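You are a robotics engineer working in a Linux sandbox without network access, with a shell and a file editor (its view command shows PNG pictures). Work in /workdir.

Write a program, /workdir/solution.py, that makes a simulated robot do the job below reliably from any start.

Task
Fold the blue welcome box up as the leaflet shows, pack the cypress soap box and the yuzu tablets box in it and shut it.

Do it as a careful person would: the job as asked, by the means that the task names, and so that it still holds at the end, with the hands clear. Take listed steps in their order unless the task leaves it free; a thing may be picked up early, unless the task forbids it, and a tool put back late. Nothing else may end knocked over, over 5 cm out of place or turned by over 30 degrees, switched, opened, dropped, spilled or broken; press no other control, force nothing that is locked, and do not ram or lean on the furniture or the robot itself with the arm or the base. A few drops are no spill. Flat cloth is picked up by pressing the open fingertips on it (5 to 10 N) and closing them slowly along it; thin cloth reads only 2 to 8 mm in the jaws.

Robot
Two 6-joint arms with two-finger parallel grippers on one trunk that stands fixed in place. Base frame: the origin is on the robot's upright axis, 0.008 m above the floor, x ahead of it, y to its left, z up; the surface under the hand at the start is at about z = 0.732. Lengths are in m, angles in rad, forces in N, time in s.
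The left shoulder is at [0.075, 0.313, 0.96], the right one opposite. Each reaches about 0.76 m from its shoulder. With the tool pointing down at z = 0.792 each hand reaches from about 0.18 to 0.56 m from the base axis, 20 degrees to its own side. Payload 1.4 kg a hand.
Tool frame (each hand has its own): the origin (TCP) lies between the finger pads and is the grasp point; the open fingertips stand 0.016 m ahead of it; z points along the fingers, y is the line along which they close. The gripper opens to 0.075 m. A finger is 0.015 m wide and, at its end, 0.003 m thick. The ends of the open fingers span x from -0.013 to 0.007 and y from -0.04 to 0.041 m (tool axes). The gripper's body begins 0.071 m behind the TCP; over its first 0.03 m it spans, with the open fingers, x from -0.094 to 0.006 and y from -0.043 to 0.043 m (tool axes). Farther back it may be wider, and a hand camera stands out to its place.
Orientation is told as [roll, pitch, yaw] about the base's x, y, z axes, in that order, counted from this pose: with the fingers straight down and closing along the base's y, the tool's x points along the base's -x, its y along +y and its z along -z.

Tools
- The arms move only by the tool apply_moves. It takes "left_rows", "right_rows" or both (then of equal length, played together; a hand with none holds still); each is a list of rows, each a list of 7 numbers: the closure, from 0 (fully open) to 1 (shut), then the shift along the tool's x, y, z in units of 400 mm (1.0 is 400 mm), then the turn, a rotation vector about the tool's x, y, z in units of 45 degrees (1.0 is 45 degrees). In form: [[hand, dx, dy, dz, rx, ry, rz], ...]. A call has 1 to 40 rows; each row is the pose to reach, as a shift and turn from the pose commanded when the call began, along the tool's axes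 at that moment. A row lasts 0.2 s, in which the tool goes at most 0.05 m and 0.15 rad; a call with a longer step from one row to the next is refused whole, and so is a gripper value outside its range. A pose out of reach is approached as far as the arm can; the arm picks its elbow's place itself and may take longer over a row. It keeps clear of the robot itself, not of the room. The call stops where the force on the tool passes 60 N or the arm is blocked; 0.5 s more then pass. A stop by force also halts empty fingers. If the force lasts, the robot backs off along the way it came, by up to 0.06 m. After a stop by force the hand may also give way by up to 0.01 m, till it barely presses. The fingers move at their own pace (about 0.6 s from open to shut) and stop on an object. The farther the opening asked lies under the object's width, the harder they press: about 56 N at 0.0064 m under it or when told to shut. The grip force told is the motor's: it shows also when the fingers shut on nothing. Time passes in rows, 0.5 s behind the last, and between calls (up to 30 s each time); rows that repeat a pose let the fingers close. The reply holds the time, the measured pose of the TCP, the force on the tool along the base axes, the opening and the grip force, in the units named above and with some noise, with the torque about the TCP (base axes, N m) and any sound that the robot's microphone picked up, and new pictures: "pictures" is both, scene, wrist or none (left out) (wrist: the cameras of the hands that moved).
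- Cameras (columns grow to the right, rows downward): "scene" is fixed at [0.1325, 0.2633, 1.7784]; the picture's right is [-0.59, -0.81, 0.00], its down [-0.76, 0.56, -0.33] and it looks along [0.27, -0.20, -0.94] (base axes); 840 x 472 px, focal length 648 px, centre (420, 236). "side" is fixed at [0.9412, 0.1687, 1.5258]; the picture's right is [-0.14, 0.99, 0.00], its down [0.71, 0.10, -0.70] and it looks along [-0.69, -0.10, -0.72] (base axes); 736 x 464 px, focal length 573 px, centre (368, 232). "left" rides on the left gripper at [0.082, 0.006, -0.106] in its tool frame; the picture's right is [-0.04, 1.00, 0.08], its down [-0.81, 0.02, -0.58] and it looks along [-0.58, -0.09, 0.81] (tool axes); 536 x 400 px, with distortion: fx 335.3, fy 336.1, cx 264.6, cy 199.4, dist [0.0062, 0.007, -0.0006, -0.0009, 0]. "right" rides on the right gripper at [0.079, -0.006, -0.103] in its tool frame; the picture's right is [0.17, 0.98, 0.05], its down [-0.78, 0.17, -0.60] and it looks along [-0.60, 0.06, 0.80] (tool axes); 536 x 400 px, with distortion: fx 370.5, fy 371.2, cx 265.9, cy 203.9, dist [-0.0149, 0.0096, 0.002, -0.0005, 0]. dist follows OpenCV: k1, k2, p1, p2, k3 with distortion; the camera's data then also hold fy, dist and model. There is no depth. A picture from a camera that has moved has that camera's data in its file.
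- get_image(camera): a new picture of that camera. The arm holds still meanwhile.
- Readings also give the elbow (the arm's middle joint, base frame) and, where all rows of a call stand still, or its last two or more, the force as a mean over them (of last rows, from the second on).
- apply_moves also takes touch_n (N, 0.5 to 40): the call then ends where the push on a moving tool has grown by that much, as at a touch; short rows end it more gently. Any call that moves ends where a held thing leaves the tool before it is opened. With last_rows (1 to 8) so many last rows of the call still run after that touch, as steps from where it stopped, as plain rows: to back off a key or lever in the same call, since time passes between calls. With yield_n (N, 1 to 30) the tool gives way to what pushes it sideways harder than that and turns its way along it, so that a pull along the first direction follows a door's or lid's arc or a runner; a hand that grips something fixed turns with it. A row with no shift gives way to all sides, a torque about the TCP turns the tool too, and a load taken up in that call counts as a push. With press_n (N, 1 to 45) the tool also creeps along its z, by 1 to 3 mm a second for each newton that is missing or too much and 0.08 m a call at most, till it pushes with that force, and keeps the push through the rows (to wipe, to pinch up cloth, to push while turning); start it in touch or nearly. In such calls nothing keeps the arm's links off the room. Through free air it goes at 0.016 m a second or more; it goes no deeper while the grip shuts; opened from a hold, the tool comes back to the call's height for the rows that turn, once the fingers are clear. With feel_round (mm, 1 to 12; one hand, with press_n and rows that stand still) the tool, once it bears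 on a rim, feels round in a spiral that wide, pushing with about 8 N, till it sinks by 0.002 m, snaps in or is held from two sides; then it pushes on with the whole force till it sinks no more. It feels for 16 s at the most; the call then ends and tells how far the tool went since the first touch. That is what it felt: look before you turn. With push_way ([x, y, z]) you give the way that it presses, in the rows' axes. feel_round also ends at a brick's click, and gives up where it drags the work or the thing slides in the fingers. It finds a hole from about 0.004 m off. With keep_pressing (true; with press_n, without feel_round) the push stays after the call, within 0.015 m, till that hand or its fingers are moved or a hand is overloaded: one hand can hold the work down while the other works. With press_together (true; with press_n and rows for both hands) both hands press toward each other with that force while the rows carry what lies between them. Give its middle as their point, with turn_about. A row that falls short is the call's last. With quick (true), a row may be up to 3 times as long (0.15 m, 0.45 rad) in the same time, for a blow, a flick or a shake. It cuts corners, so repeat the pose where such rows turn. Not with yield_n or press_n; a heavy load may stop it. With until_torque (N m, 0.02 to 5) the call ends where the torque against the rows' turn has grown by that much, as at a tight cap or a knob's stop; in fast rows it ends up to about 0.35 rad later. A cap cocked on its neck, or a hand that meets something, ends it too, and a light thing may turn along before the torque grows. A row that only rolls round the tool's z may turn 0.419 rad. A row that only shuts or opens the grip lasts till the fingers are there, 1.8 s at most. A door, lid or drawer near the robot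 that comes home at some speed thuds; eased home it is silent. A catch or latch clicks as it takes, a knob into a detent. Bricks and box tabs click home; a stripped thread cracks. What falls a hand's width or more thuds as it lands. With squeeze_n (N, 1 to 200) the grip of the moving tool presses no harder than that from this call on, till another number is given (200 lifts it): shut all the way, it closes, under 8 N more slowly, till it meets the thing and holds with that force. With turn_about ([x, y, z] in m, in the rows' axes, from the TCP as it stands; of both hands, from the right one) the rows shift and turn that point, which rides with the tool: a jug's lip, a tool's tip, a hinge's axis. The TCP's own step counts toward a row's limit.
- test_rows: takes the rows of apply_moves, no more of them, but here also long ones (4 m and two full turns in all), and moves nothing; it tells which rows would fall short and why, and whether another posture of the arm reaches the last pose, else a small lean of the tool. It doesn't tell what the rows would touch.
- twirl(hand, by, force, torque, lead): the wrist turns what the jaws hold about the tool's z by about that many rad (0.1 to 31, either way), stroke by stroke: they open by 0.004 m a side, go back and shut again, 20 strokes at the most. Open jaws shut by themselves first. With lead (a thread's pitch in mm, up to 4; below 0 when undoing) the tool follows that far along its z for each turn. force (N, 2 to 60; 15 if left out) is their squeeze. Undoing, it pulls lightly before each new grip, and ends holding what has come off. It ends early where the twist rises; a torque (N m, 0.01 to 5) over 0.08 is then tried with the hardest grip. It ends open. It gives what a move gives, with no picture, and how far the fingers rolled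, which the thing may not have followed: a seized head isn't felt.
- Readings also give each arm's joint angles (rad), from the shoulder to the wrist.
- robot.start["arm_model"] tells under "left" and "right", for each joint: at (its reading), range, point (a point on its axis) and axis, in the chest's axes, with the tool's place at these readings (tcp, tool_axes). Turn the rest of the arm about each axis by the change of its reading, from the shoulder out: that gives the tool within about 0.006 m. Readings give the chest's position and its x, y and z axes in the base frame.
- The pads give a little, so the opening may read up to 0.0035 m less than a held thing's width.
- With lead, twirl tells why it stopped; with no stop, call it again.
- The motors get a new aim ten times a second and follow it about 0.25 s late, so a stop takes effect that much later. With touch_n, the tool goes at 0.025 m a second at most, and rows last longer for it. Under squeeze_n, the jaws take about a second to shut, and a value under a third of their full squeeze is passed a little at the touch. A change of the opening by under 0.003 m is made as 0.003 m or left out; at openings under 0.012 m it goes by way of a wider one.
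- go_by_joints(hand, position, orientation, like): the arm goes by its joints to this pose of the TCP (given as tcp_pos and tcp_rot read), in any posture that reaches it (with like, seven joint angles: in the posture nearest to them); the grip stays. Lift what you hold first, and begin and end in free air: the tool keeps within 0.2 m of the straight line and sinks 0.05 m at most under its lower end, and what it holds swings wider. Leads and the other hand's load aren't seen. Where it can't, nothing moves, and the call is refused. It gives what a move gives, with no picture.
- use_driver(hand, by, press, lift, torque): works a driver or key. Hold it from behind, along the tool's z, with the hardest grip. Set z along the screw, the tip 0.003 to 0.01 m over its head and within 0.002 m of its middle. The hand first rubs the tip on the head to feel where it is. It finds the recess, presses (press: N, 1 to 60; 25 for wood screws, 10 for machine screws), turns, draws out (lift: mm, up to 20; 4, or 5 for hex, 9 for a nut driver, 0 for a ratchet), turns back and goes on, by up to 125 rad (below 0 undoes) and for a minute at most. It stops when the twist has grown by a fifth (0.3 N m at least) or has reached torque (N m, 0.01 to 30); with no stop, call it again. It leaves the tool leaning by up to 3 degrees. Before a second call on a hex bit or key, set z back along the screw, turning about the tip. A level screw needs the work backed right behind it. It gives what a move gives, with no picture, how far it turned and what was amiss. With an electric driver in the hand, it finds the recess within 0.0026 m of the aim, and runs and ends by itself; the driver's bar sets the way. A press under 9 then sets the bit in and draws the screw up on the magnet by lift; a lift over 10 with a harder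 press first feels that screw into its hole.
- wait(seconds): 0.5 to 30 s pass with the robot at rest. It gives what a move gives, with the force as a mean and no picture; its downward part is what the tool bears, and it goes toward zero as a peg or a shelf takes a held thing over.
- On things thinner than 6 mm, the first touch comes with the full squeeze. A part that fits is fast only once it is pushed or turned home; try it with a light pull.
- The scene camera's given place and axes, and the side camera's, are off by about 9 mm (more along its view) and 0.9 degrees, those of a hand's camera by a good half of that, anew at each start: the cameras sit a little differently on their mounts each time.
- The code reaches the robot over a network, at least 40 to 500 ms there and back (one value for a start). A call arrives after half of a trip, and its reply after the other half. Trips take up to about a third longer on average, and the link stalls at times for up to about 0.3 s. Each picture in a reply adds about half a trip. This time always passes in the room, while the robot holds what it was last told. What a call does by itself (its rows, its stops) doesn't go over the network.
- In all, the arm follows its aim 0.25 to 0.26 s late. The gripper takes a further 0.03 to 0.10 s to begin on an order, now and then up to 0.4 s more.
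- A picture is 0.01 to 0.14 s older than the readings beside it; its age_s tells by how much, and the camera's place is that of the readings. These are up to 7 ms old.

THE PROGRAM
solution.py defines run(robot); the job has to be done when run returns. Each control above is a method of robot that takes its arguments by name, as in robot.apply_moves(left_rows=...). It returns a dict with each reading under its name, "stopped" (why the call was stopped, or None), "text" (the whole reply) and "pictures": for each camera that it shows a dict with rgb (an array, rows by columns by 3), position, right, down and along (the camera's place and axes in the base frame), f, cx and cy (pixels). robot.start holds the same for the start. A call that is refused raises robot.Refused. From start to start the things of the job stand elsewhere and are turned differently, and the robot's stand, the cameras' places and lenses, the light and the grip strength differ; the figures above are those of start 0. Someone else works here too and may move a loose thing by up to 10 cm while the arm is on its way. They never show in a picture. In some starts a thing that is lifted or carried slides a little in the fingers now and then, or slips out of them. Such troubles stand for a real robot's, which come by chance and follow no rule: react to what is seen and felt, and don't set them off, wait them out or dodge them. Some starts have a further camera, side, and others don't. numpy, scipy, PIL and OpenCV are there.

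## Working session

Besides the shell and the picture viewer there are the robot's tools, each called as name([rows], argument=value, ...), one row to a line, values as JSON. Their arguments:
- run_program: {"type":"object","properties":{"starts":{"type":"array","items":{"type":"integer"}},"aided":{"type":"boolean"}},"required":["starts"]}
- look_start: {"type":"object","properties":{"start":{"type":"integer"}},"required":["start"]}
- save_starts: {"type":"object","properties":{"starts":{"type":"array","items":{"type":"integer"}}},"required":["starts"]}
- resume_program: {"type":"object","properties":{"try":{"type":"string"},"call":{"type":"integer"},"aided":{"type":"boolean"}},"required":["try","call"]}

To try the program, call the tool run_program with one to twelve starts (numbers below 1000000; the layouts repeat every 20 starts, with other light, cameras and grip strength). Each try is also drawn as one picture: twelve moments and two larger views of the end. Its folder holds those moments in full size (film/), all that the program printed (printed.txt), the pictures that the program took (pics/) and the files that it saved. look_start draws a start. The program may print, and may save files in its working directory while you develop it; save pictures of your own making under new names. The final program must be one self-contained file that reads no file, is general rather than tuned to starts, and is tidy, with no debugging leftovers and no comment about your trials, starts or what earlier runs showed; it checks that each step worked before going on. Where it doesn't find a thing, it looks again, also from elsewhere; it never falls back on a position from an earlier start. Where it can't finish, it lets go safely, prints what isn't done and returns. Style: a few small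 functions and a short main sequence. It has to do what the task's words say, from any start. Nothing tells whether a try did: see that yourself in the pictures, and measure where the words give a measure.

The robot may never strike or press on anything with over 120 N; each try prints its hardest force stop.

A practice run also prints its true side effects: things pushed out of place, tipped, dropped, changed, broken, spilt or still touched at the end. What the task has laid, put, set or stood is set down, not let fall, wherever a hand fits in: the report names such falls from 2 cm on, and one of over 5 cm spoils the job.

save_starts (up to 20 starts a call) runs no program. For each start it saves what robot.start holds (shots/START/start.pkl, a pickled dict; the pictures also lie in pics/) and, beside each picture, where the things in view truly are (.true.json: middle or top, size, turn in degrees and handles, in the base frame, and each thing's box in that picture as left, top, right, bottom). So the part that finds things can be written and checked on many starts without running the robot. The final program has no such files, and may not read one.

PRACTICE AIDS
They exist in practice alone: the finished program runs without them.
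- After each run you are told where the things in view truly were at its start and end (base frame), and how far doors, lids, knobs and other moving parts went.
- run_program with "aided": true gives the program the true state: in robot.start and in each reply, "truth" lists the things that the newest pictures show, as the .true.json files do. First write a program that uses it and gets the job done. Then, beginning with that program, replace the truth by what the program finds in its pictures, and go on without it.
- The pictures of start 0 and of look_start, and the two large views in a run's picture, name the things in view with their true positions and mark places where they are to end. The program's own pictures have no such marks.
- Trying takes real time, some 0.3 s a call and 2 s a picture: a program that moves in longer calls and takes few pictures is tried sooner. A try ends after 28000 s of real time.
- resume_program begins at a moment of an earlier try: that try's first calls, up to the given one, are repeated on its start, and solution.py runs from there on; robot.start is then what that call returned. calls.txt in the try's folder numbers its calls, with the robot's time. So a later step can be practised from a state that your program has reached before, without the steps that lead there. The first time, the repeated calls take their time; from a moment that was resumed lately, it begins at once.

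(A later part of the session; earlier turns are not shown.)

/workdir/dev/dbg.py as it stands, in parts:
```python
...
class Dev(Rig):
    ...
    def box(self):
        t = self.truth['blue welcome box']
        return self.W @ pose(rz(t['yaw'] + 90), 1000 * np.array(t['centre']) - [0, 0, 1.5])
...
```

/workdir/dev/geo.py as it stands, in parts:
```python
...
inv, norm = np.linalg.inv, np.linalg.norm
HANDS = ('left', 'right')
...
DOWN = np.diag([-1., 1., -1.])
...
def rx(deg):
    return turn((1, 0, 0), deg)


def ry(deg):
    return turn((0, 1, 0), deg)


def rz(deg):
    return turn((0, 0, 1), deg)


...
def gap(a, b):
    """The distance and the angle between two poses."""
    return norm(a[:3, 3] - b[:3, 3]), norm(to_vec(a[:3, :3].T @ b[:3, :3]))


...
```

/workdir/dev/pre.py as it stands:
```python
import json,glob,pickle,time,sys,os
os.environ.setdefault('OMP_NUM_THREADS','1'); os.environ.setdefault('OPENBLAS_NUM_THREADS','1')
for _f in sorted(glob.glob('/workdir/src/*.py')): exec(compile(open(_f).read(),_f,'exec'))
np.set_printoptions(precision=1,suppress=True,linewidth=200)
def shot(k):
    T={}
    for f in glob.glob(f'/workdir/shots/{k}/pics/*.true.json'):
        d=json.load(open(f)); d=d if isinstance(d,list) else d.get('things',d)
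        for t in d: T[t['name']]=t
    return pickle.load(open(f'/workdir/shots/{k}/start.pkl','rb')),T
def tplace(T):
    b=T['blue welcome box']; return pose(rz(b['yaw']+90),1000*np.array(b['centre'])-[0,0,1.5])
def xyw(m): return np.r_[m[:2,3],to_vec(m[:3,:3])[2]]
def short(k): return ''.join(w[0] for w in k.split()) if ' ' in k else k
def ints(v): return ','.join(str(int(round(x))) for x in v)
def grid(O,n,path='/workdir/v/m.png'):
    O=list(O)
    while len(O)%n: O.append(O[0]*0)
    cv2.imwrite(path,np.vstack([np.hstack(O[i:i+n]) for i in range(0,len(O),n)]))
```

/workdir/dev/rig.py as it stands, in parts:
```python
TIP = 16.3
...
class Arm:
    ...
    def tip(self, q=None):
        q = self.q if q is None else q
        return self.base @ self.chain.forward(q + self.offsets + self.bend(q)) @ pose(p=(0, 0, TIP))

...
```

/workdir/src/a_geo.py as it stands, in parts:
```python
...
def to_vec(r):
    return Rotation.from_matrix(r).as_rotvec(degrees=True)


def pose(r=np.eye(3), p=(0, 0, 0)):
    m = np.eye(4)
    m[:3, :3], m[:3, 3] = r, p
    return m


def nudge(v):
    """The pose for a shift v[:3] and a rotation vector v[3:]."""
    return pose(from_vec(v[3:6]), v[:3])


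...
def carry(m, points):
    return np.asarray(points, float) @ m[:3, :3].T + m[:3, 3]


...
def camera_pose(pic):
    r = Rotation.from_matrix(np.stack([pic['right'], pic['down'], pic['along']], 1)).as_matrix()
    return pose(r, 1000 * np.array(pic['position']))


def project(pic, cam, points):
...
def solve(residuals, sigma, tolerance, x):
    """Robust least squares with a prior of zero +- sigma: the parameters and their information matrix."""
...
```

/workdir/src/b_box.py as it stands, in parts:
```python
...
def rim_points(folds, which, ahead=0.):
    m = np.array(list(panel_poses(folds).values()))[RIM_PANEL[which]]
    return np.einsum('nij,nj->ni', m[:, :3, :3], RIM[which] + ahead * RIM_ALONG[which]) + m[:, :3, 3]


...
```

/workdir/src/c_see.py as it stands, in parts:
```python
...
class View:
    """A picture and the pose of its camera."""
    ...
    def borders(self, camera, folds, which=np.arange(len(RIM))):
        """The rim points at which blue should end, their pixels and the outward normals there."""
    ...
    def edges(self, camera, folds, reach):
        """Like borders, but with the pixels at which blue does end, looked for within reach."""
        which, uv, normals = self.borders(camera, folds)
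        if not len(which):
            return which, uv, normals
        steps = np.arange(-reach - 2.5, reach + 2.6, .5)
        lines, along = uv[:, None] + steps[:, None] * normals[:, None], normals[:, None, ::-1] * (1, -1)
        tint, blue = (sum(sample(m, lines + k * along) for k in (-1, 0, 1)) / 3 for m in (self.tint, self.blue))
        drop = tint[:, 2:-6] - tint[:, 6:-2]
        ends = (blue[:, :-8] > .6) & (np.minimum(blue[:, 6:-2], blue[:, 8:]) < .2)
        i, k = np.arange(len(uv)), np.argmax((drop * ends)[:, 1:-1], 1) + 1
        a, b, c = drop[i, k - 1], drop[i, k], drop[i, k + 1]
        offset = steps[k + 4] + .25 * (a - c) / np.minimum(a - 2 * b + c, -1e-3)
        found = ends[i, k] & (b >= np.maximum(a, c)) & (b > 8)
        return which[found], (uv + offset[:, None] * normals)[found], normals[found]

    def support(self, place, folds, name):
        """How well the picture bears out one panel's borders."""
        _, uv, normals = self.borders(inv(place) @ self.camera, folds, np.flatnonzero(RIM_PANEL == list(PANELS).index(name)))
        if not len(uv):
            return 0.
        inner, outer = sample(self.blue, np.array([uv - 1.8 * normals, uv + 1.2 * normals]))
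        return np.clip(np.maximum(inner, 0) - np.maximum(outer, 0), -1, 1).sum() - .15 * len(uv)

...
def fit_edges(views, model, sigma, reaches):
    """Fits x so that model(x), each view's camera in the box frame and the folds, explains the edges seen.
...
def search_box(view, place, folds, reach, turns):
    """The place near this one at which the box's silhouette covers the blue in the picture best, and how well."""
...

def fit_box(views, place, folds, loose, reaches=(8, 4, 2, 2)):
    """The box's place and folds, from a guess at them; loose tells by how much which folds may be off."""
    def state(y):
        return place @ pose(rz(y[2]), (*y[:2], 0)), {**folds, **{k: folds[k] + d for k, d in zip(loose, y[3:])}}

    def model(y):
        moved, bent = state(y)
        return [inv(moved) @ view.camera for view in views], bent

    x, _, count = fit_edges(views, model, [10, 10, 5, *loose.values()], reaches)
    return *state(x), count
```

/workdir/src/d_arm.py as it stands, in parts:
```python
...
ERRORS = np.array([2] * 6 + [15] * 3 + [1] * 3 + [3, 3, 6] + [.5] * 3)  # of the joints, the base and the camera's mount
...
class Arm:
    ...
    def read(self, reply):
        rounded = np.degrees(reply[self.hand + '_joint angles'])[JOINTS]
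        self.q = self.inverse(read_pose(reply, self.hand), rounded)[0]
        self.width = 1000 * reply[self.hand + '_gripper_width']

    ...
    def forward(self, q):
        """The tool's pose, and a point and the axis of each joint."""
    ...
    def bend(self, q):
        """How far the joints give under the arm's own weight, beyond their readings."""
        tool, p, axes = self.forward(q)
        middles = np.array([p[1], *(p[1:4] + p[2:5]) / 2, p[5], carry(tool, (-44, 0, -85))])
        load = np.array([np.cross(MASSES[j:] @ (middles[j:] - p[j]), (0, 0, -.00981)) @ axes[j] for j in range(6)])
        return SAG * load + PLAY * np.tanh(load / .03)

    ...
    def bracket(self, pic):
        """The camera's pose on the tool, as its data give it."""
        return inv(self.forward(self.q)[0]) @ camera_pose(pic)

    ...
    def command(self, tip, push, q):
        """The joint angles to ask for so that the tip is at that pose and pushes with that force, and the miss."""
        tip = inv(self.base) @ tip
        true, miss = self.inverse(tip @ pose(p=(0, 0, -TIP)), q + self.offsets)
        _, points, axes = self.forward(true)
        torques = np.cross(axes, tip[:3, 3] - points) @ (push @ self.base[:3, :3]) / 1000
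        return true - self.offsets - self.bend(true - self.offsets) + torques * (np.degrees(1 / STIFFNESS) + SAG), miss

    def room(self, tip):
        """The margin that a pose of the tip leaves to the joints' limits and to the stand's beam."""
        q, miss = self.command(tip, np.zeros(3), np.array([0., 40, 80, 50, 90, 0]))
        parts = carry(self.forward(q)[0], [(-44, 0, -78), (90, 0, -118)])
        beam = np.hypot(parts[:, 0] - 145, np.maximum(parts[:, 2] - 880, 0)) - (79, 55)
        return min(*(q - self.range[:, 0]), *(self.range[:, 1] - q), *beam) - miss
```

```bash
cd /workdir && cat > dev/t.py <<'EOF'
exec(open('/workdir/dev/pre.py').read())
import itertools
S,T=shot(9); A=Arm(S,'left'); C=A.bracket(S['pictures']['left'])
def at(x, y, z, yaw=-90., out=0., back=0., lean=0.): return pose(ry(-back) @ rx(-out) @ rz(yaw) @ ry(-lean) @ DOWN, (x, y, z))
Q0=np.array([0., 40, 80, 50, 90, 0])
def jac(q,cam):
    def f(x):
        m=B@nudge(x[6:12])@inv(B)@A.forward(q+x[:6])[0]
        return m@C@nudge(x[12:]) if cam else m@pose(p=(0,0,TIP))
    m0=f(np.zeros(18)); J=[]
    for e in np.eye(18):
        m=f(.01*e); d=inv(m0)@m
        J.append(np.r_[d[:3,3],to_vec(d[:3,:3])]/.01 if cam else (m-m0)[:3,3]/.01)
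    return np.array(J).T
W=pose(p=(380,0,740))
work=[at(36,104,3),at(-38,45,3),at(190,98,30,out=50),at(-110,25,10,out=25),at(60,126,20,yaw=85,out=22,back=25),at(-60,126,20,yaw=85,out=22,back=0),at(-30,200,30,yaw=0,lean=18,out=45),at(-28,90,5,yaw=0,lean=18),at(50,125,110,out=60),at(-53,45,25,out=30),at(50,30,170,out=20)]
V=View(S['pictures']['left'],np.eye(4))
for B in (pose(p=(265,-15,740)),pose(rz(-44),(429,-57,740)),pose(rz(8),(290,174,740)),pose(rz(-8),(290,-174,740))):
    JW=[jac(A.command(W@w,np.zeros(3),Q0)[0],False) for w in work]
    cand=[]
    for yaw,out,back,d in itertools.product((-90,-45,0,45,80),(-30,0,25,50),(-20,0,30),(200,300)):
        r=at(0,0,0,yaw,out,back)@pose(p=(0,0,-TIP))@C
        tgt=carry(B,(40,50,0)); tip=pose(p=tgt-d*r[:3,2]-r[:3,3])@at(0,0,0,yaw,out,back)
        if tip[2,3]<740+60 or r[2,2]>-.6 or A.room(tip)<5 or max(carry(tip,[(0,0,0),(90,0,-134),(-44,0,-200)])[:,0])>480: continue
        cam=inv(B)@tip@pose(p=(0,0,-TIP))@C
        which,uv,n=V.borders(cam,{}); P=rim_points({},which)
        J=np.stack([((project(V.pic,cam@nudge(.01*e),P)-uv)*n).sum(1)/.01 for e in np.eye(6)],1)
        cov=inv(.6*J.T@J+1e-4*np.eye(6))*.8**2+np.diag([.3]*3+[.08]*3)**2
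        j=jac(A.command(tip,np.zeros(3),Q0)[0],True); cand.append(((yaw,out,back,d),j.T@inv(cov)@j))
    H=np.diag(ERRORS**-2.); err=lambda H:np.sqrt([np.trace(j@inv(H)@j.T) for j in JW])
    print(len(cand),'all',err(H+sum(c[1] for c in cand)))
    o=[]
    for n in range(14):
        i=min(range(len(cand)),key=lambda i:(err(H+cand[i][1])**2).sum()); c=cand.pop(i); H=H+c[1]; o.append(ints(c[0]))
        if n in(7,13): print(n+1,err(H))
    print(' | '.join(o))
EOF
time python3 dev/t.py
```

```text
17 all [0.6 0.5 0.8 0.6 0.7 0.6 0.7 0.6 0.6 0.5 0.6]
8 [0.7 0.6 0.9 0.7 0.8 0.7 0.9 0.6 0.7 0.6 0.7]
14 [0.6 0.6 0.8 0.6 0.7 0.6 0.7 0.6 0.6 0.6 0.6]
-90,0,-20,300 | -45,0,0,300 | 45,50,0,300 | 45,0,0,300 | 80,50,-20,300 | 0,50,-20,300 | 45,0,-20,300 | 0,0,0,300 | 80,50,0,300 | 45,50,-20,300 | 0,25,0,300 | 0,0,-20,300 | -45,0,-20,300 | -90,0,0,300
7 all [1.4 1.5 1.7 1.7 1.6 1.7 1.8 1.5 1.4 1.5 1.3]Traceback (most recent call last):
  File "/workdir/dev/t.py", line 34, in <module>
    i=min(range(len(cand)),key=lambda i:(err(H+cand[i][1])**2).sum()); c=cand.pop(i); H=H+c[1]; o.append(ints(c[0]))
ValueError: min() iterable argument is empty

real	0m0.882s
user	0m0.841s
sys	0m0.040s
```

```bash
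cd /workdir && python3 - <<'EOF'
s=open('dev/t.py').read()
s=s[:s.index("    cand=[]")]+'''    H=np.diag(ERRORS**-2.); err=lambda H:np.sqrt([np.trace(j@inv(H)@j.T) for j in JW]); o=[]
    for yaw,out,back,z in ((-90,10,0,150),(-90,-20,20,70),(-60,0,-15,150),(-30,25,0,70),(0,0,10,150),(0,45,-15,150),(0,-20,-15,70),(40,25,20,70),(45,55,-10,150),(80,55,20,70),(80,20,0,150),(80,25,30,150)):
        tips=[at(x,y,740+z,yaw,out,back) for x in range(240,450,40) for y in range(-120,330,40)]
        def seen(tip):
            uv=project(V.pic,inv(B)@tip@pose(p=(0,0,-TIP))@C,RIM); return ((uv>20)&(uv<(516,300))).all(1).sum()
        tip=next((t for t in sorted(tips,key=seen,reverse=True) if A.room(t)>5),None)
        if tip is None: o.append('-'); continue
        cam=inv(B)@tip@pose(p=(0,0,-TIP))@C
        which,uv,n=V.borders(cam,{}); P=rim_points({},which); o.append(ints([*tip[:2,3],len(which)]))
        J=np.stack([((project(V.pic,cam@nudge(.01*e),P)-uv)*n).sum(1)/.01 for e in np.eye(6)],1)
        cov=inv(.6*J.T@J+1e-4*np.eye(6))*.8**2+np.diag([.3]*3+[.08]*3)**2
        j=jac(A.command(tip,np.zeros(3),Q0)[0],True); H=H+j.T@inv(cov)@j
    print(err(H),' '.join(o))
'''
open('dev/t.py','w').write(s)
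EOF
time python3 dev/t.py
```

```text
[0.6 0.6 0.8 0.7 0.7 0.6 0.7 0.6 0.7 0.6 0.7] 320,200,402 280,120,134 320,160,374 280,160,217 240,-40,202 240,160,283 240,40,152 320,0,143 240,120,313 240,80,182 320,40,198 280,80,185
[0.6 0.6 0.7 0.7 0.7 0.7 0.8 0.6 0.6 0.7 0.6] 440,160,398 400,40,167 320,80,303 360,80,311 240,-80,393 240,320,378 320,80,89 320,-80,292 360,40,270 400,40,186 440,0,184 440,-40,190
[0.6 0.7 0.7 0.7 0.6 0.6 0.6 0.6 0.6 0.7 0.7] 360,320,290 280,320,160 360,320,331 280,320,270 240,160,219 240,320,345 240,80,188 320,200,154 240,320,317 280,280,196 320,160,202 240,120,281
[0.6 0.6 0.9 0.6 0.8 0.7 0.8 0.6 0.7 0.6 0.6] 320,80,400 280,-40,165 240,-40,408 280,0,235 240,-120,219 240,40,284 280,40,92 320,-120,130 240,-40,326 280,40,140 400,0,89 360,0,63
real	0m2.638s
user	0m2.609s
sys	0m0.028s
```

```bash
cd /workdir && cat >> src/d_arm.py <<'EOF'

    def calibrate(self, sightings, place):
        """Fits the joints' offsets, the base and the camera's mount to pictures of the flat blank."""
        def camera(x, q, bracket):
            return nudge(x[6:12]) @ inv(place) @ self.forward(q + x[:6])[0] @ bracket @ nudge(x[12:])

        def misses(x):
            slips = [(weight, inv(seen) @ camera(x, q, bracket)) for q, bracket, seen, weight in fits]
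            return np.concatenate([weight @ np.r_[m[:3, 3], to_vec(m[:3, :3])] for weight, m in slips])

        x, fits = np.zeros(18), []
        for q, bracket, pic in sightings:
            fit = fit_camera(View(pic, place @ camera(x, q, bracket)), place, 3 if fits else 14)
            if fit:
                spread = .64 * inv(fit[1]) + np.diag([.3] * 3 + [.08] * 3) ** 2
                fits.append((q, bracket, fit[0], np.linalg.cholesky(inv(spread)).T))
                x, _ = solve(misses, ERRORS, 3 if len(fits) > 4 else 100, x)
        if len(fits) < 6 or np.median(np.abs(misses(x))) > 2:
            return None
        return x[:6], place @ nudge(x[6:12]) @ inv(place), nudge(x[12:])
EOF
cat > dev/t.py <<'EOF'
exec(open('/workdir/dev/pre.py').read())
C0=pickle.load(open('/workdir/dev/cal0.pkl','rb'))
_fc=fit_camera
def fit_camera(v,p,s):
    t=time.time(); o=_fc(v,p,s)
    print('-' if o is None else '%.1f/%.1f'%gap(inv(p)@v.camera,o[0]),end=' '); return o
for run in('005_start9','005_start18'):
    L=pickle.load(open(f'/workdir/runs/{run}/log.pkl','rb')); S=L[0]; pic=S['pictures']['scene']
    V=View(pic,camera_pose(pic)); place,sc=search_box(V,pose(p=(340,0,740)),{},250,range(-60,61,2)); print(run,xyw(place),sc)
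    for h in HANDS:
        A=Arm(S,h); G=[]
        for e in L[1:]:
            if 'left_tcp_pos' in e: A.read(e)
            if h in e['pictures']: G.append((A.q+A.bend(A.q),A.bracket(e['pictures'][h]),e['pictures'][h]))
        t=time.time(); o=A.calibrate(G[::2],place); print('\n',h,len(G),round(time.time()-t,1),o[0],C0[run,h]['off'])
        D=[]
        for q,_,_ in G: D.append((inv(place)@o[1]@A.forward(q+o[0])[0]-C0[run,h]['base']@A.forward(q+C0[run,h]['off'])[0])[:3,3])
        print(np.mean(D,0),np.std(D,0))
EOF
time python3 dev/t.py
```

```text
005_start9 [344.  54.  -4.] 0.93442595
5.8/2.5 13.5/2.5 4.9/0.3 0.9/0.7 1.3/0.9 2.8/0.3 1.8/0.3 - 1.0/0.2 0.8/0.2 0.3/0.1 2.1/0.1 
 left 23 2.4 [ 0.3  0.5  0.4  2.6  0.7 -0.4] [-0.7  0.1  0.6  2.7  0.8 -0.3]
[-0.2  0.7  1.3] [0.1 0.4 0.5]
- 13.9/3.1 7.5/0.5 0.4/0.8 2.2/0.2 1.8/0.1 0.9/0.3 3.1/0.4 0.4/0.2 1.0/0.2 2.8/0.3 1.3/0.3 
 right 23 2.4 [-0.7 -0.4  1.4  1.1 -0.8  2.6] [-0.6  0.   1.1  1.1 -0.9  2.6]
[ 0.1 -0.1  0.5] [0.2 0.2 0.4]
005_start18 [368.  -6. -14.] 0.86547434
- 32.6/4.5 13.6/2.7 1.6/0.5 1.1/0.2 2.1/0.2 1.3/0.2 1.0/0.2 0.6/0.1 1.0/0.3 2.9/0.2 1.0/0.2 
 left 23 2.5 [-1.8  0.9  0.4  2.5 -2.1  1.8] [-1.4  0.9  0.3  2.7 -2.1  1.9]
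[-0.2  0.2  0.1] [0.1 0.1 0.1]
7.0/4.2 16.1/0.5 7.3/0.6 1.7/0.3 2.5/0.2 0.5/0.2 1.0/0.1 1.3/0.2 0.8/0.2 1.2/0.1 2.0/0.3 0.4/0.2 
 right 23 2.6 [ 0.9 -0.3 -0.1 -3.4 -0.5  1.5] [ 0.3 -0.4 -0.  -3.6 -0.6  1.5]
[-0.4  0.1 -0.1] [0.2 0.1 0.2]
real	0m11.143s
user	0m11.010s
sys	0m0.124s
```

```bash
cd /workdir && sed -i 's/place, 3 if fits else 14)/place, 4 if len(fits) > 2 else 14)/' src/d_arm.py && cat >> src/c_see.py <<'EOF'


def track_box(views, place, folds, ranges):
    """The box's place and folds now, from what they were and the ranges in which some folds may have changed."""
    def refine(place, folds):
        for _ in range(2):
            for name, (low, high) in ranges.items():
                folds = max(({**folds, name: deg} for deg in range(low, high + 1, 2)),
                            key=lambda f: sum(view.support(place, f, name) for view in views))
            place, folds, count = fit_box(views, place, folds)
        return place, folds, count

    guesses = [place, search_box(views[0], place, folds, 130, range(-40, 41, 2))[0]]
    if np.less(gap(*guesses), (5, 2.5)).all():
        guesses.pop()
    return max((refine(guess, folds) for guess in guesses), key=lambda fit: fit[2])
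EOF
python3 - <<'EOF'
s=open('/workdir/src/c_see.py').read()
a=s.index('def fit_box'); b=s.index('def track_box')
s=s[:a]+'''def fit_box(views, place, folds):
    """The box's place and folds from a close guess at them, and the number of rim points that agree."""
    def state(y):
        return place @ pose(rz(y[2]), (*y[:2], 0)), {name: deg + d for (name, deg), d in zip(folds.items(), y[3:])}

    def model(y):
        moved, bent = state(y)
        return [inv(moved) @ view.camera for view in views], bent

    x, _, count = fit_edges(views, model, [10, 10, 5] + [2] * len(folds), (8, 4, 2, 2))
    return *state(x), count


'''+s[b:]
open('/workdir/src/c_see.py','w').write(s)
EOF
cat > dev/t.py <<'EOF'
exec(open('/workdir/dev/pre.py').read())
S=pickle.load(open('/workdir/runs/005_start9/log.pkl','rb'))[0]; pic=S['pictures']['scene']
V=View(pic,camera_pose(pic)); place,sc=search_box(V,pose(p=(340,0,740)),{},250,range(-60,61,2))
cam=fit_camera(V,place,1)[0]; O=[]
rng=np.random.default_rng(0)
for run in sys.argv[1:]:
    L=pickle.load(open(glob.glob(f'/workdir/runs/{run}*')[0]+'/log.pkl','rb'))
    for i,e in enumerate(L):
        if 'scene' not in e['pictures'] or e['tag'] not in('off','start','open','slid'): continue
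        v=View(e['pictures']['scene'],place@cam); tb=e['tbox'].copy(); tb[2,3]=0; tb=place@tb; tf=e['tfolds']
        f0={k:a+rng.normal()*3 for k,a in tf.items() if abs(a)>3}; t=time.time()
        p,f,n=track_box([v],tb@pose(rz(rng.normal()*3),(*rng.normal(size=2)*8,0)),f0,{})
        print(run,i,e['tag'],n,xyw(inv(tb)@p),' '.join(f'{short(k)}{tf[k]:.0f}{f[k]-tf[k]:+.0f}' for k in f),round(time.time()-t,1))
EOF
time python3 dev/t.py 020 023 031 032 035 038 040 041 045
```

```text
032 0 start 263 [0.6 0.2 0.3] front88+2 back76+1 lfe-12+2 rfe-12+1 0.3
032 6 off 254 [-0.1  0.6  0.7] front88+2 back86+1 lfe-12-3 lbe-9-3 rfe-12+1 rbe-9-7 0.3
035 0 start 102 [1.3 0.6 0.3] front91+1 back86+0 lfe86+1 lbe84+3 rfe89-0 rbe89+4 ro89-2 rt94+1 ri67+3 0.4
038 0 start 230 [0.5 0.8 0.4] front90+2 back88-0 lfe86-1 lbe84+1 rfe89-0 rbe89+2 ro90+1 rt92+1 ri88-2 0.4
038 10 open 140 [ 7.9  0.8 -1. ] front90-6 back89+1 lfe90+4 lbe90+2 lo90+1 lt80-1 li99+4 rfe89+6 rbe89+5 ro90+3 rt92+1 ri88-4 0.4
038 16 off 196 [ 1.7 -2.3  0.7] front90+1 back89-1 lfe89+2 lbe90-4 lo90-2 lt91-2 li88-4 rfe89+5 rbe89-1 ro90+3 rt92+1 ri88+7 0.4
040 0 start 232 [10.3 -2.3  0.7] front90-7 back89+1 lfe89+3 lbe89-2 lo90-3 lt91-4 li88-2 rfe89+2 rbe89-1 ro90+3 rt92+1 ri88-2 0.5
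040 10 off 167 [8.1 4.3 0.7] front90-5 back89+1 lfe89+3 lbe89-1 lo90+4 lt91-1 li88+5 rfe89-1 rbe89-2 ro90-3 rt92+2 ri88-0 0.4
040 19 off 215 [10.4  2.   0.7] front90-7 back89+1 lfe89-1 lbe89-4 lo90+2 lt91-4 li88-2 rfe89+2 rbe89-8 ro90-1 rt92-2 ri88+0 0.4
040 29 off 155 [ 8.5  2.2 -0.6] front90-7 back90+1 lfe89+2 lbe89+2 lo90+3 lt91+2 li88+3 lw89+2 rfe89-4 rbe89-0 ro90-1 rt92-4 ri88+1 0.5
040 42 off 138 [ 9.9 -2.   0.9] front90-7 back90+2 lfe89+4 lbe89-0 lo90+3 lt91+4 li88+3 lw89-7 rfe89+4 rbe89+1 ro90+3 rt92-1 ri88-1 rw90+3 0.5
040 51 off 187 [0.6 1.9 0.1] front90-0 back91+1 lid15-3 lfe89+0 lbe89-1 lo90+1 lt91-0 li88-4 lw89+2 rfe89-0 rbe89-3 ro90+0 rt92+2 ri88-0 rw90-0 0.5
040 62 off 203 [-0.5 -1.2 -0. ] front89+0 back90-4 lid16+5 lfe89+3 lbe89+3 lo90+0 lt91+3 li88+1 lw64+2 rfe89-2 rbe89-6 ro90+3 rt92-6 ri88-1 rw90+3 0.5
041 0 start 300 [9.2 0.1 0.2] front90-7 back90+2 lfe89-1 lbe89+4 lo90+0 lt91-2 li88-6 lw89-0 rfe89+3 rbe89-0 ro90+0 rt92+10 ri88+1 rw90+1 0.5
041 9 off 126 [9.  2.5 0.5] front90-7 back89+3 tuck51+1 lfe89+2 lbe89-3 lo90+2 lt91-4 li88-1 lw89+3 rfe89+0 rbe89+7 ro90-2 rt92+2 ri88-1 rw90+2 0.5
041 25 off 238 [4.9 1.2 0.3] front90-2 back90+3 lid5-3 tuck104-2 lfe89+2 lbe89+0 lo90+2 lt91+3 li88-1 lw89+2 rfe89-3 rbe89-1 ro90-1 rt92+5 ri88+6 rw90-3 0.5
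045 0 start 116 [9.8 1.8 0.5] front90-8 back89+1 tuck51+5 lfe89-1 lbe89+3 lo90+2 lt91+5 li88+1 lw89-1 rfe89+8 rbe89-1 ro90-4 rt92+1 ri88-0 rw90+3 0.5
045 19 off 368 [ 8.2 -5.2 -0.1] front89-7 back91+8 lid92-5 tuck88+5 lfe89-2 lbe90-1 lo90-6 lt91-1 li88+0 lw89+2 rfe89-2 rbe89-1 ro90-4 rt92-2 ri88+9 rw90+3 0.6
real	0m9.373s
user	0m9.067s
sys	0m0.280s
```

```bash
cd /workdir && cat >> dev/pre.py <<'EOF'
def overlay(v,place,folds,size=(480,400),box=None,reach=3,text=''):
    cam=inv(place)@v.camera; which,uv,n=v.borders(cam,folds); w2,uv2,_=v.edges(cam,folds,reach)
    if box is None:
        allp=uv if len(uv)>10 else np.array([(0,0),v.blue.shape[::-1]]); lo,hi=allp.min(0)-12,allp.max(0)+12
    else: lo,hi=np.array(box[:2]),np.array(box[2:])
    s=min(np.array(size)/(hi-lo)); M=np.array([[s,0,-s*lo[0]],[0,s,-s*lo[1]]])
    im=cv2.warpAffine((255*(v.pic['rgb'][...,::-1]/255.)**.65).astype(np.uint8),M,size,flags=cv2.INTER_CUBIC)
    for p in uv: cv2.circle(im,tuple(np.round((p-lo)*s).astype(int).tolist()),1,(0,0,255),-1)
    for p in uv2: cv2.circle(im,tuple(np.round((p-lo)*s).astype(int).tolist()),1,(0,255,0),-1)
    cv2.putText(im,text,(3,14),0,.5,(0,255,255),1)
    return im
EOF
cat > dev/t.py <<'EOF'
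exec(open('/workdir/dev/pre.py').read())
S=pickle.load(open('/workdir/runs/005_start9/log.pkl','rb'))[0]; pic=S['pictures']['scene']
V=View(pic,camera_pose(pic)); place,sc=search_box(V,pose(p=(340,0,740)),{},250,range(-60,61,2))
cam=fit_camera(V,place,1)[0]; O=[]
for run,i in(('032',6),('038',0),('040',0),('040',29),('041',9),('045',19)):
    e=pickle.load(open(glob.glob(f'/workdir/runs/{run}*')[0]+'/log.pkl','rb'))[i]
    v=View(e['pictures']['scene'],place@cam); tb=e['tbox'].copy(); tb[2,3]=0; tb=place@tb; tf=e['tfolds']
    O.append(overlay(v,tb,tf))
grid(O,3)
EOF
time python3 dev/t.py
```

```text
real	0m1.110s
user	0m1.013s
sys	0m0.105s
```

View /workdir/v/m.png

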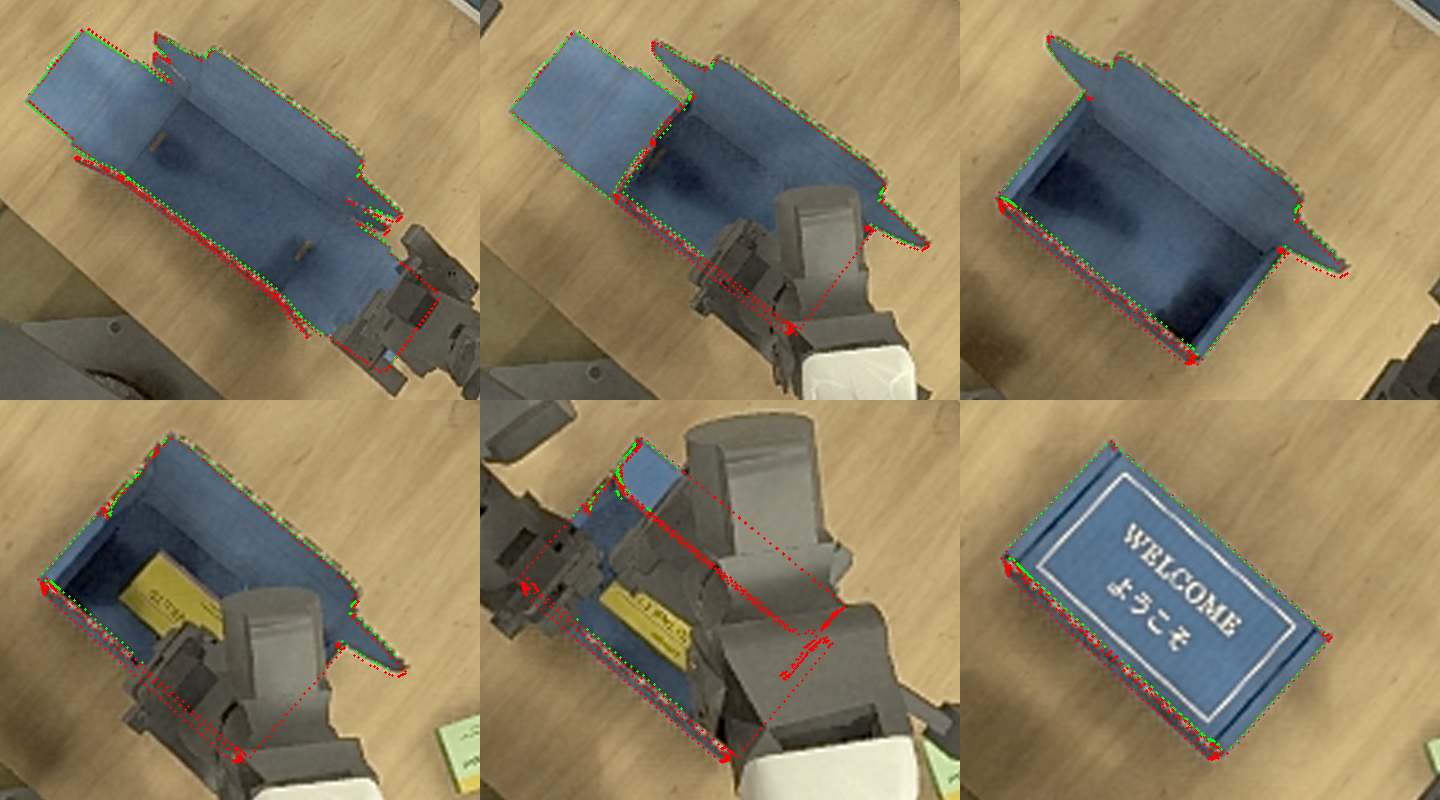

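```bash
cd /workdir && python3 - <<'EOF'
s=open('/workdir/src/c_see.py').read()
s=s.replace('''        found = ends[i, k] & (b >= np.maximum(a, c)) & (b > 8)
        return which[found], (uv + offset[:, None] * normals)[found], normals[found]
''','''        seen = uv + offset[:, None] * normals
        across, aside = (np.abs(seen @ d.T - (uv * d).sum(1)) for d in (normals, along[:, 0]))
        rivals = (normals @ normals.T > .8) & (aside < 5) & (across < np.abs(offset)[:, None] - 1)
        found = ends[i, k] & (b >= np.maximum(a, c)) & (b > 8) & ~rivals.any(1)
        return which[found], seen[found], normals[found]
''')
open('/workdir/src/c_see.py','w').write(s)
EOF
cat > dev/t.py <<'EOF'
exec(open('/workdir/dev/pre.py').read())
O=[]
for k in range(20):
    S,T=shot(k); pic=S['pictures']['scene']; V=View(pic,camera_pose(pic)); tp=tplace(T)
    place,sc=search_box(V,pose(p=(340,0,740)),{},250,range(-60,61,2)); V.camera=tp@fit_camera(V,place,1)[0]
    for n in('cypress soap box','yuzu tablets box'):
        u=project(pic,V.camera,1000*np.array(T[n]['centre'])); s=120/(150*pic['f']/1100)
        im=cv2.warpAffine(pic['rgb'][...,::-1].copy(),np.array([[s,0,60-s*u[0]],[0,s,60-s*u[1]]]),(120,120),flags=cv2.INTER_CUBIC); cv2.putText(im,str(k),(2,12),0,.4,(0,0,255),1); O.append(im)
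grid(O[0::2]+O[1::2],10)
EOF
time python3 dev/t.py
```

```text
real	0m11.104s
user	0m10.937s
sys	0m0.167s
```

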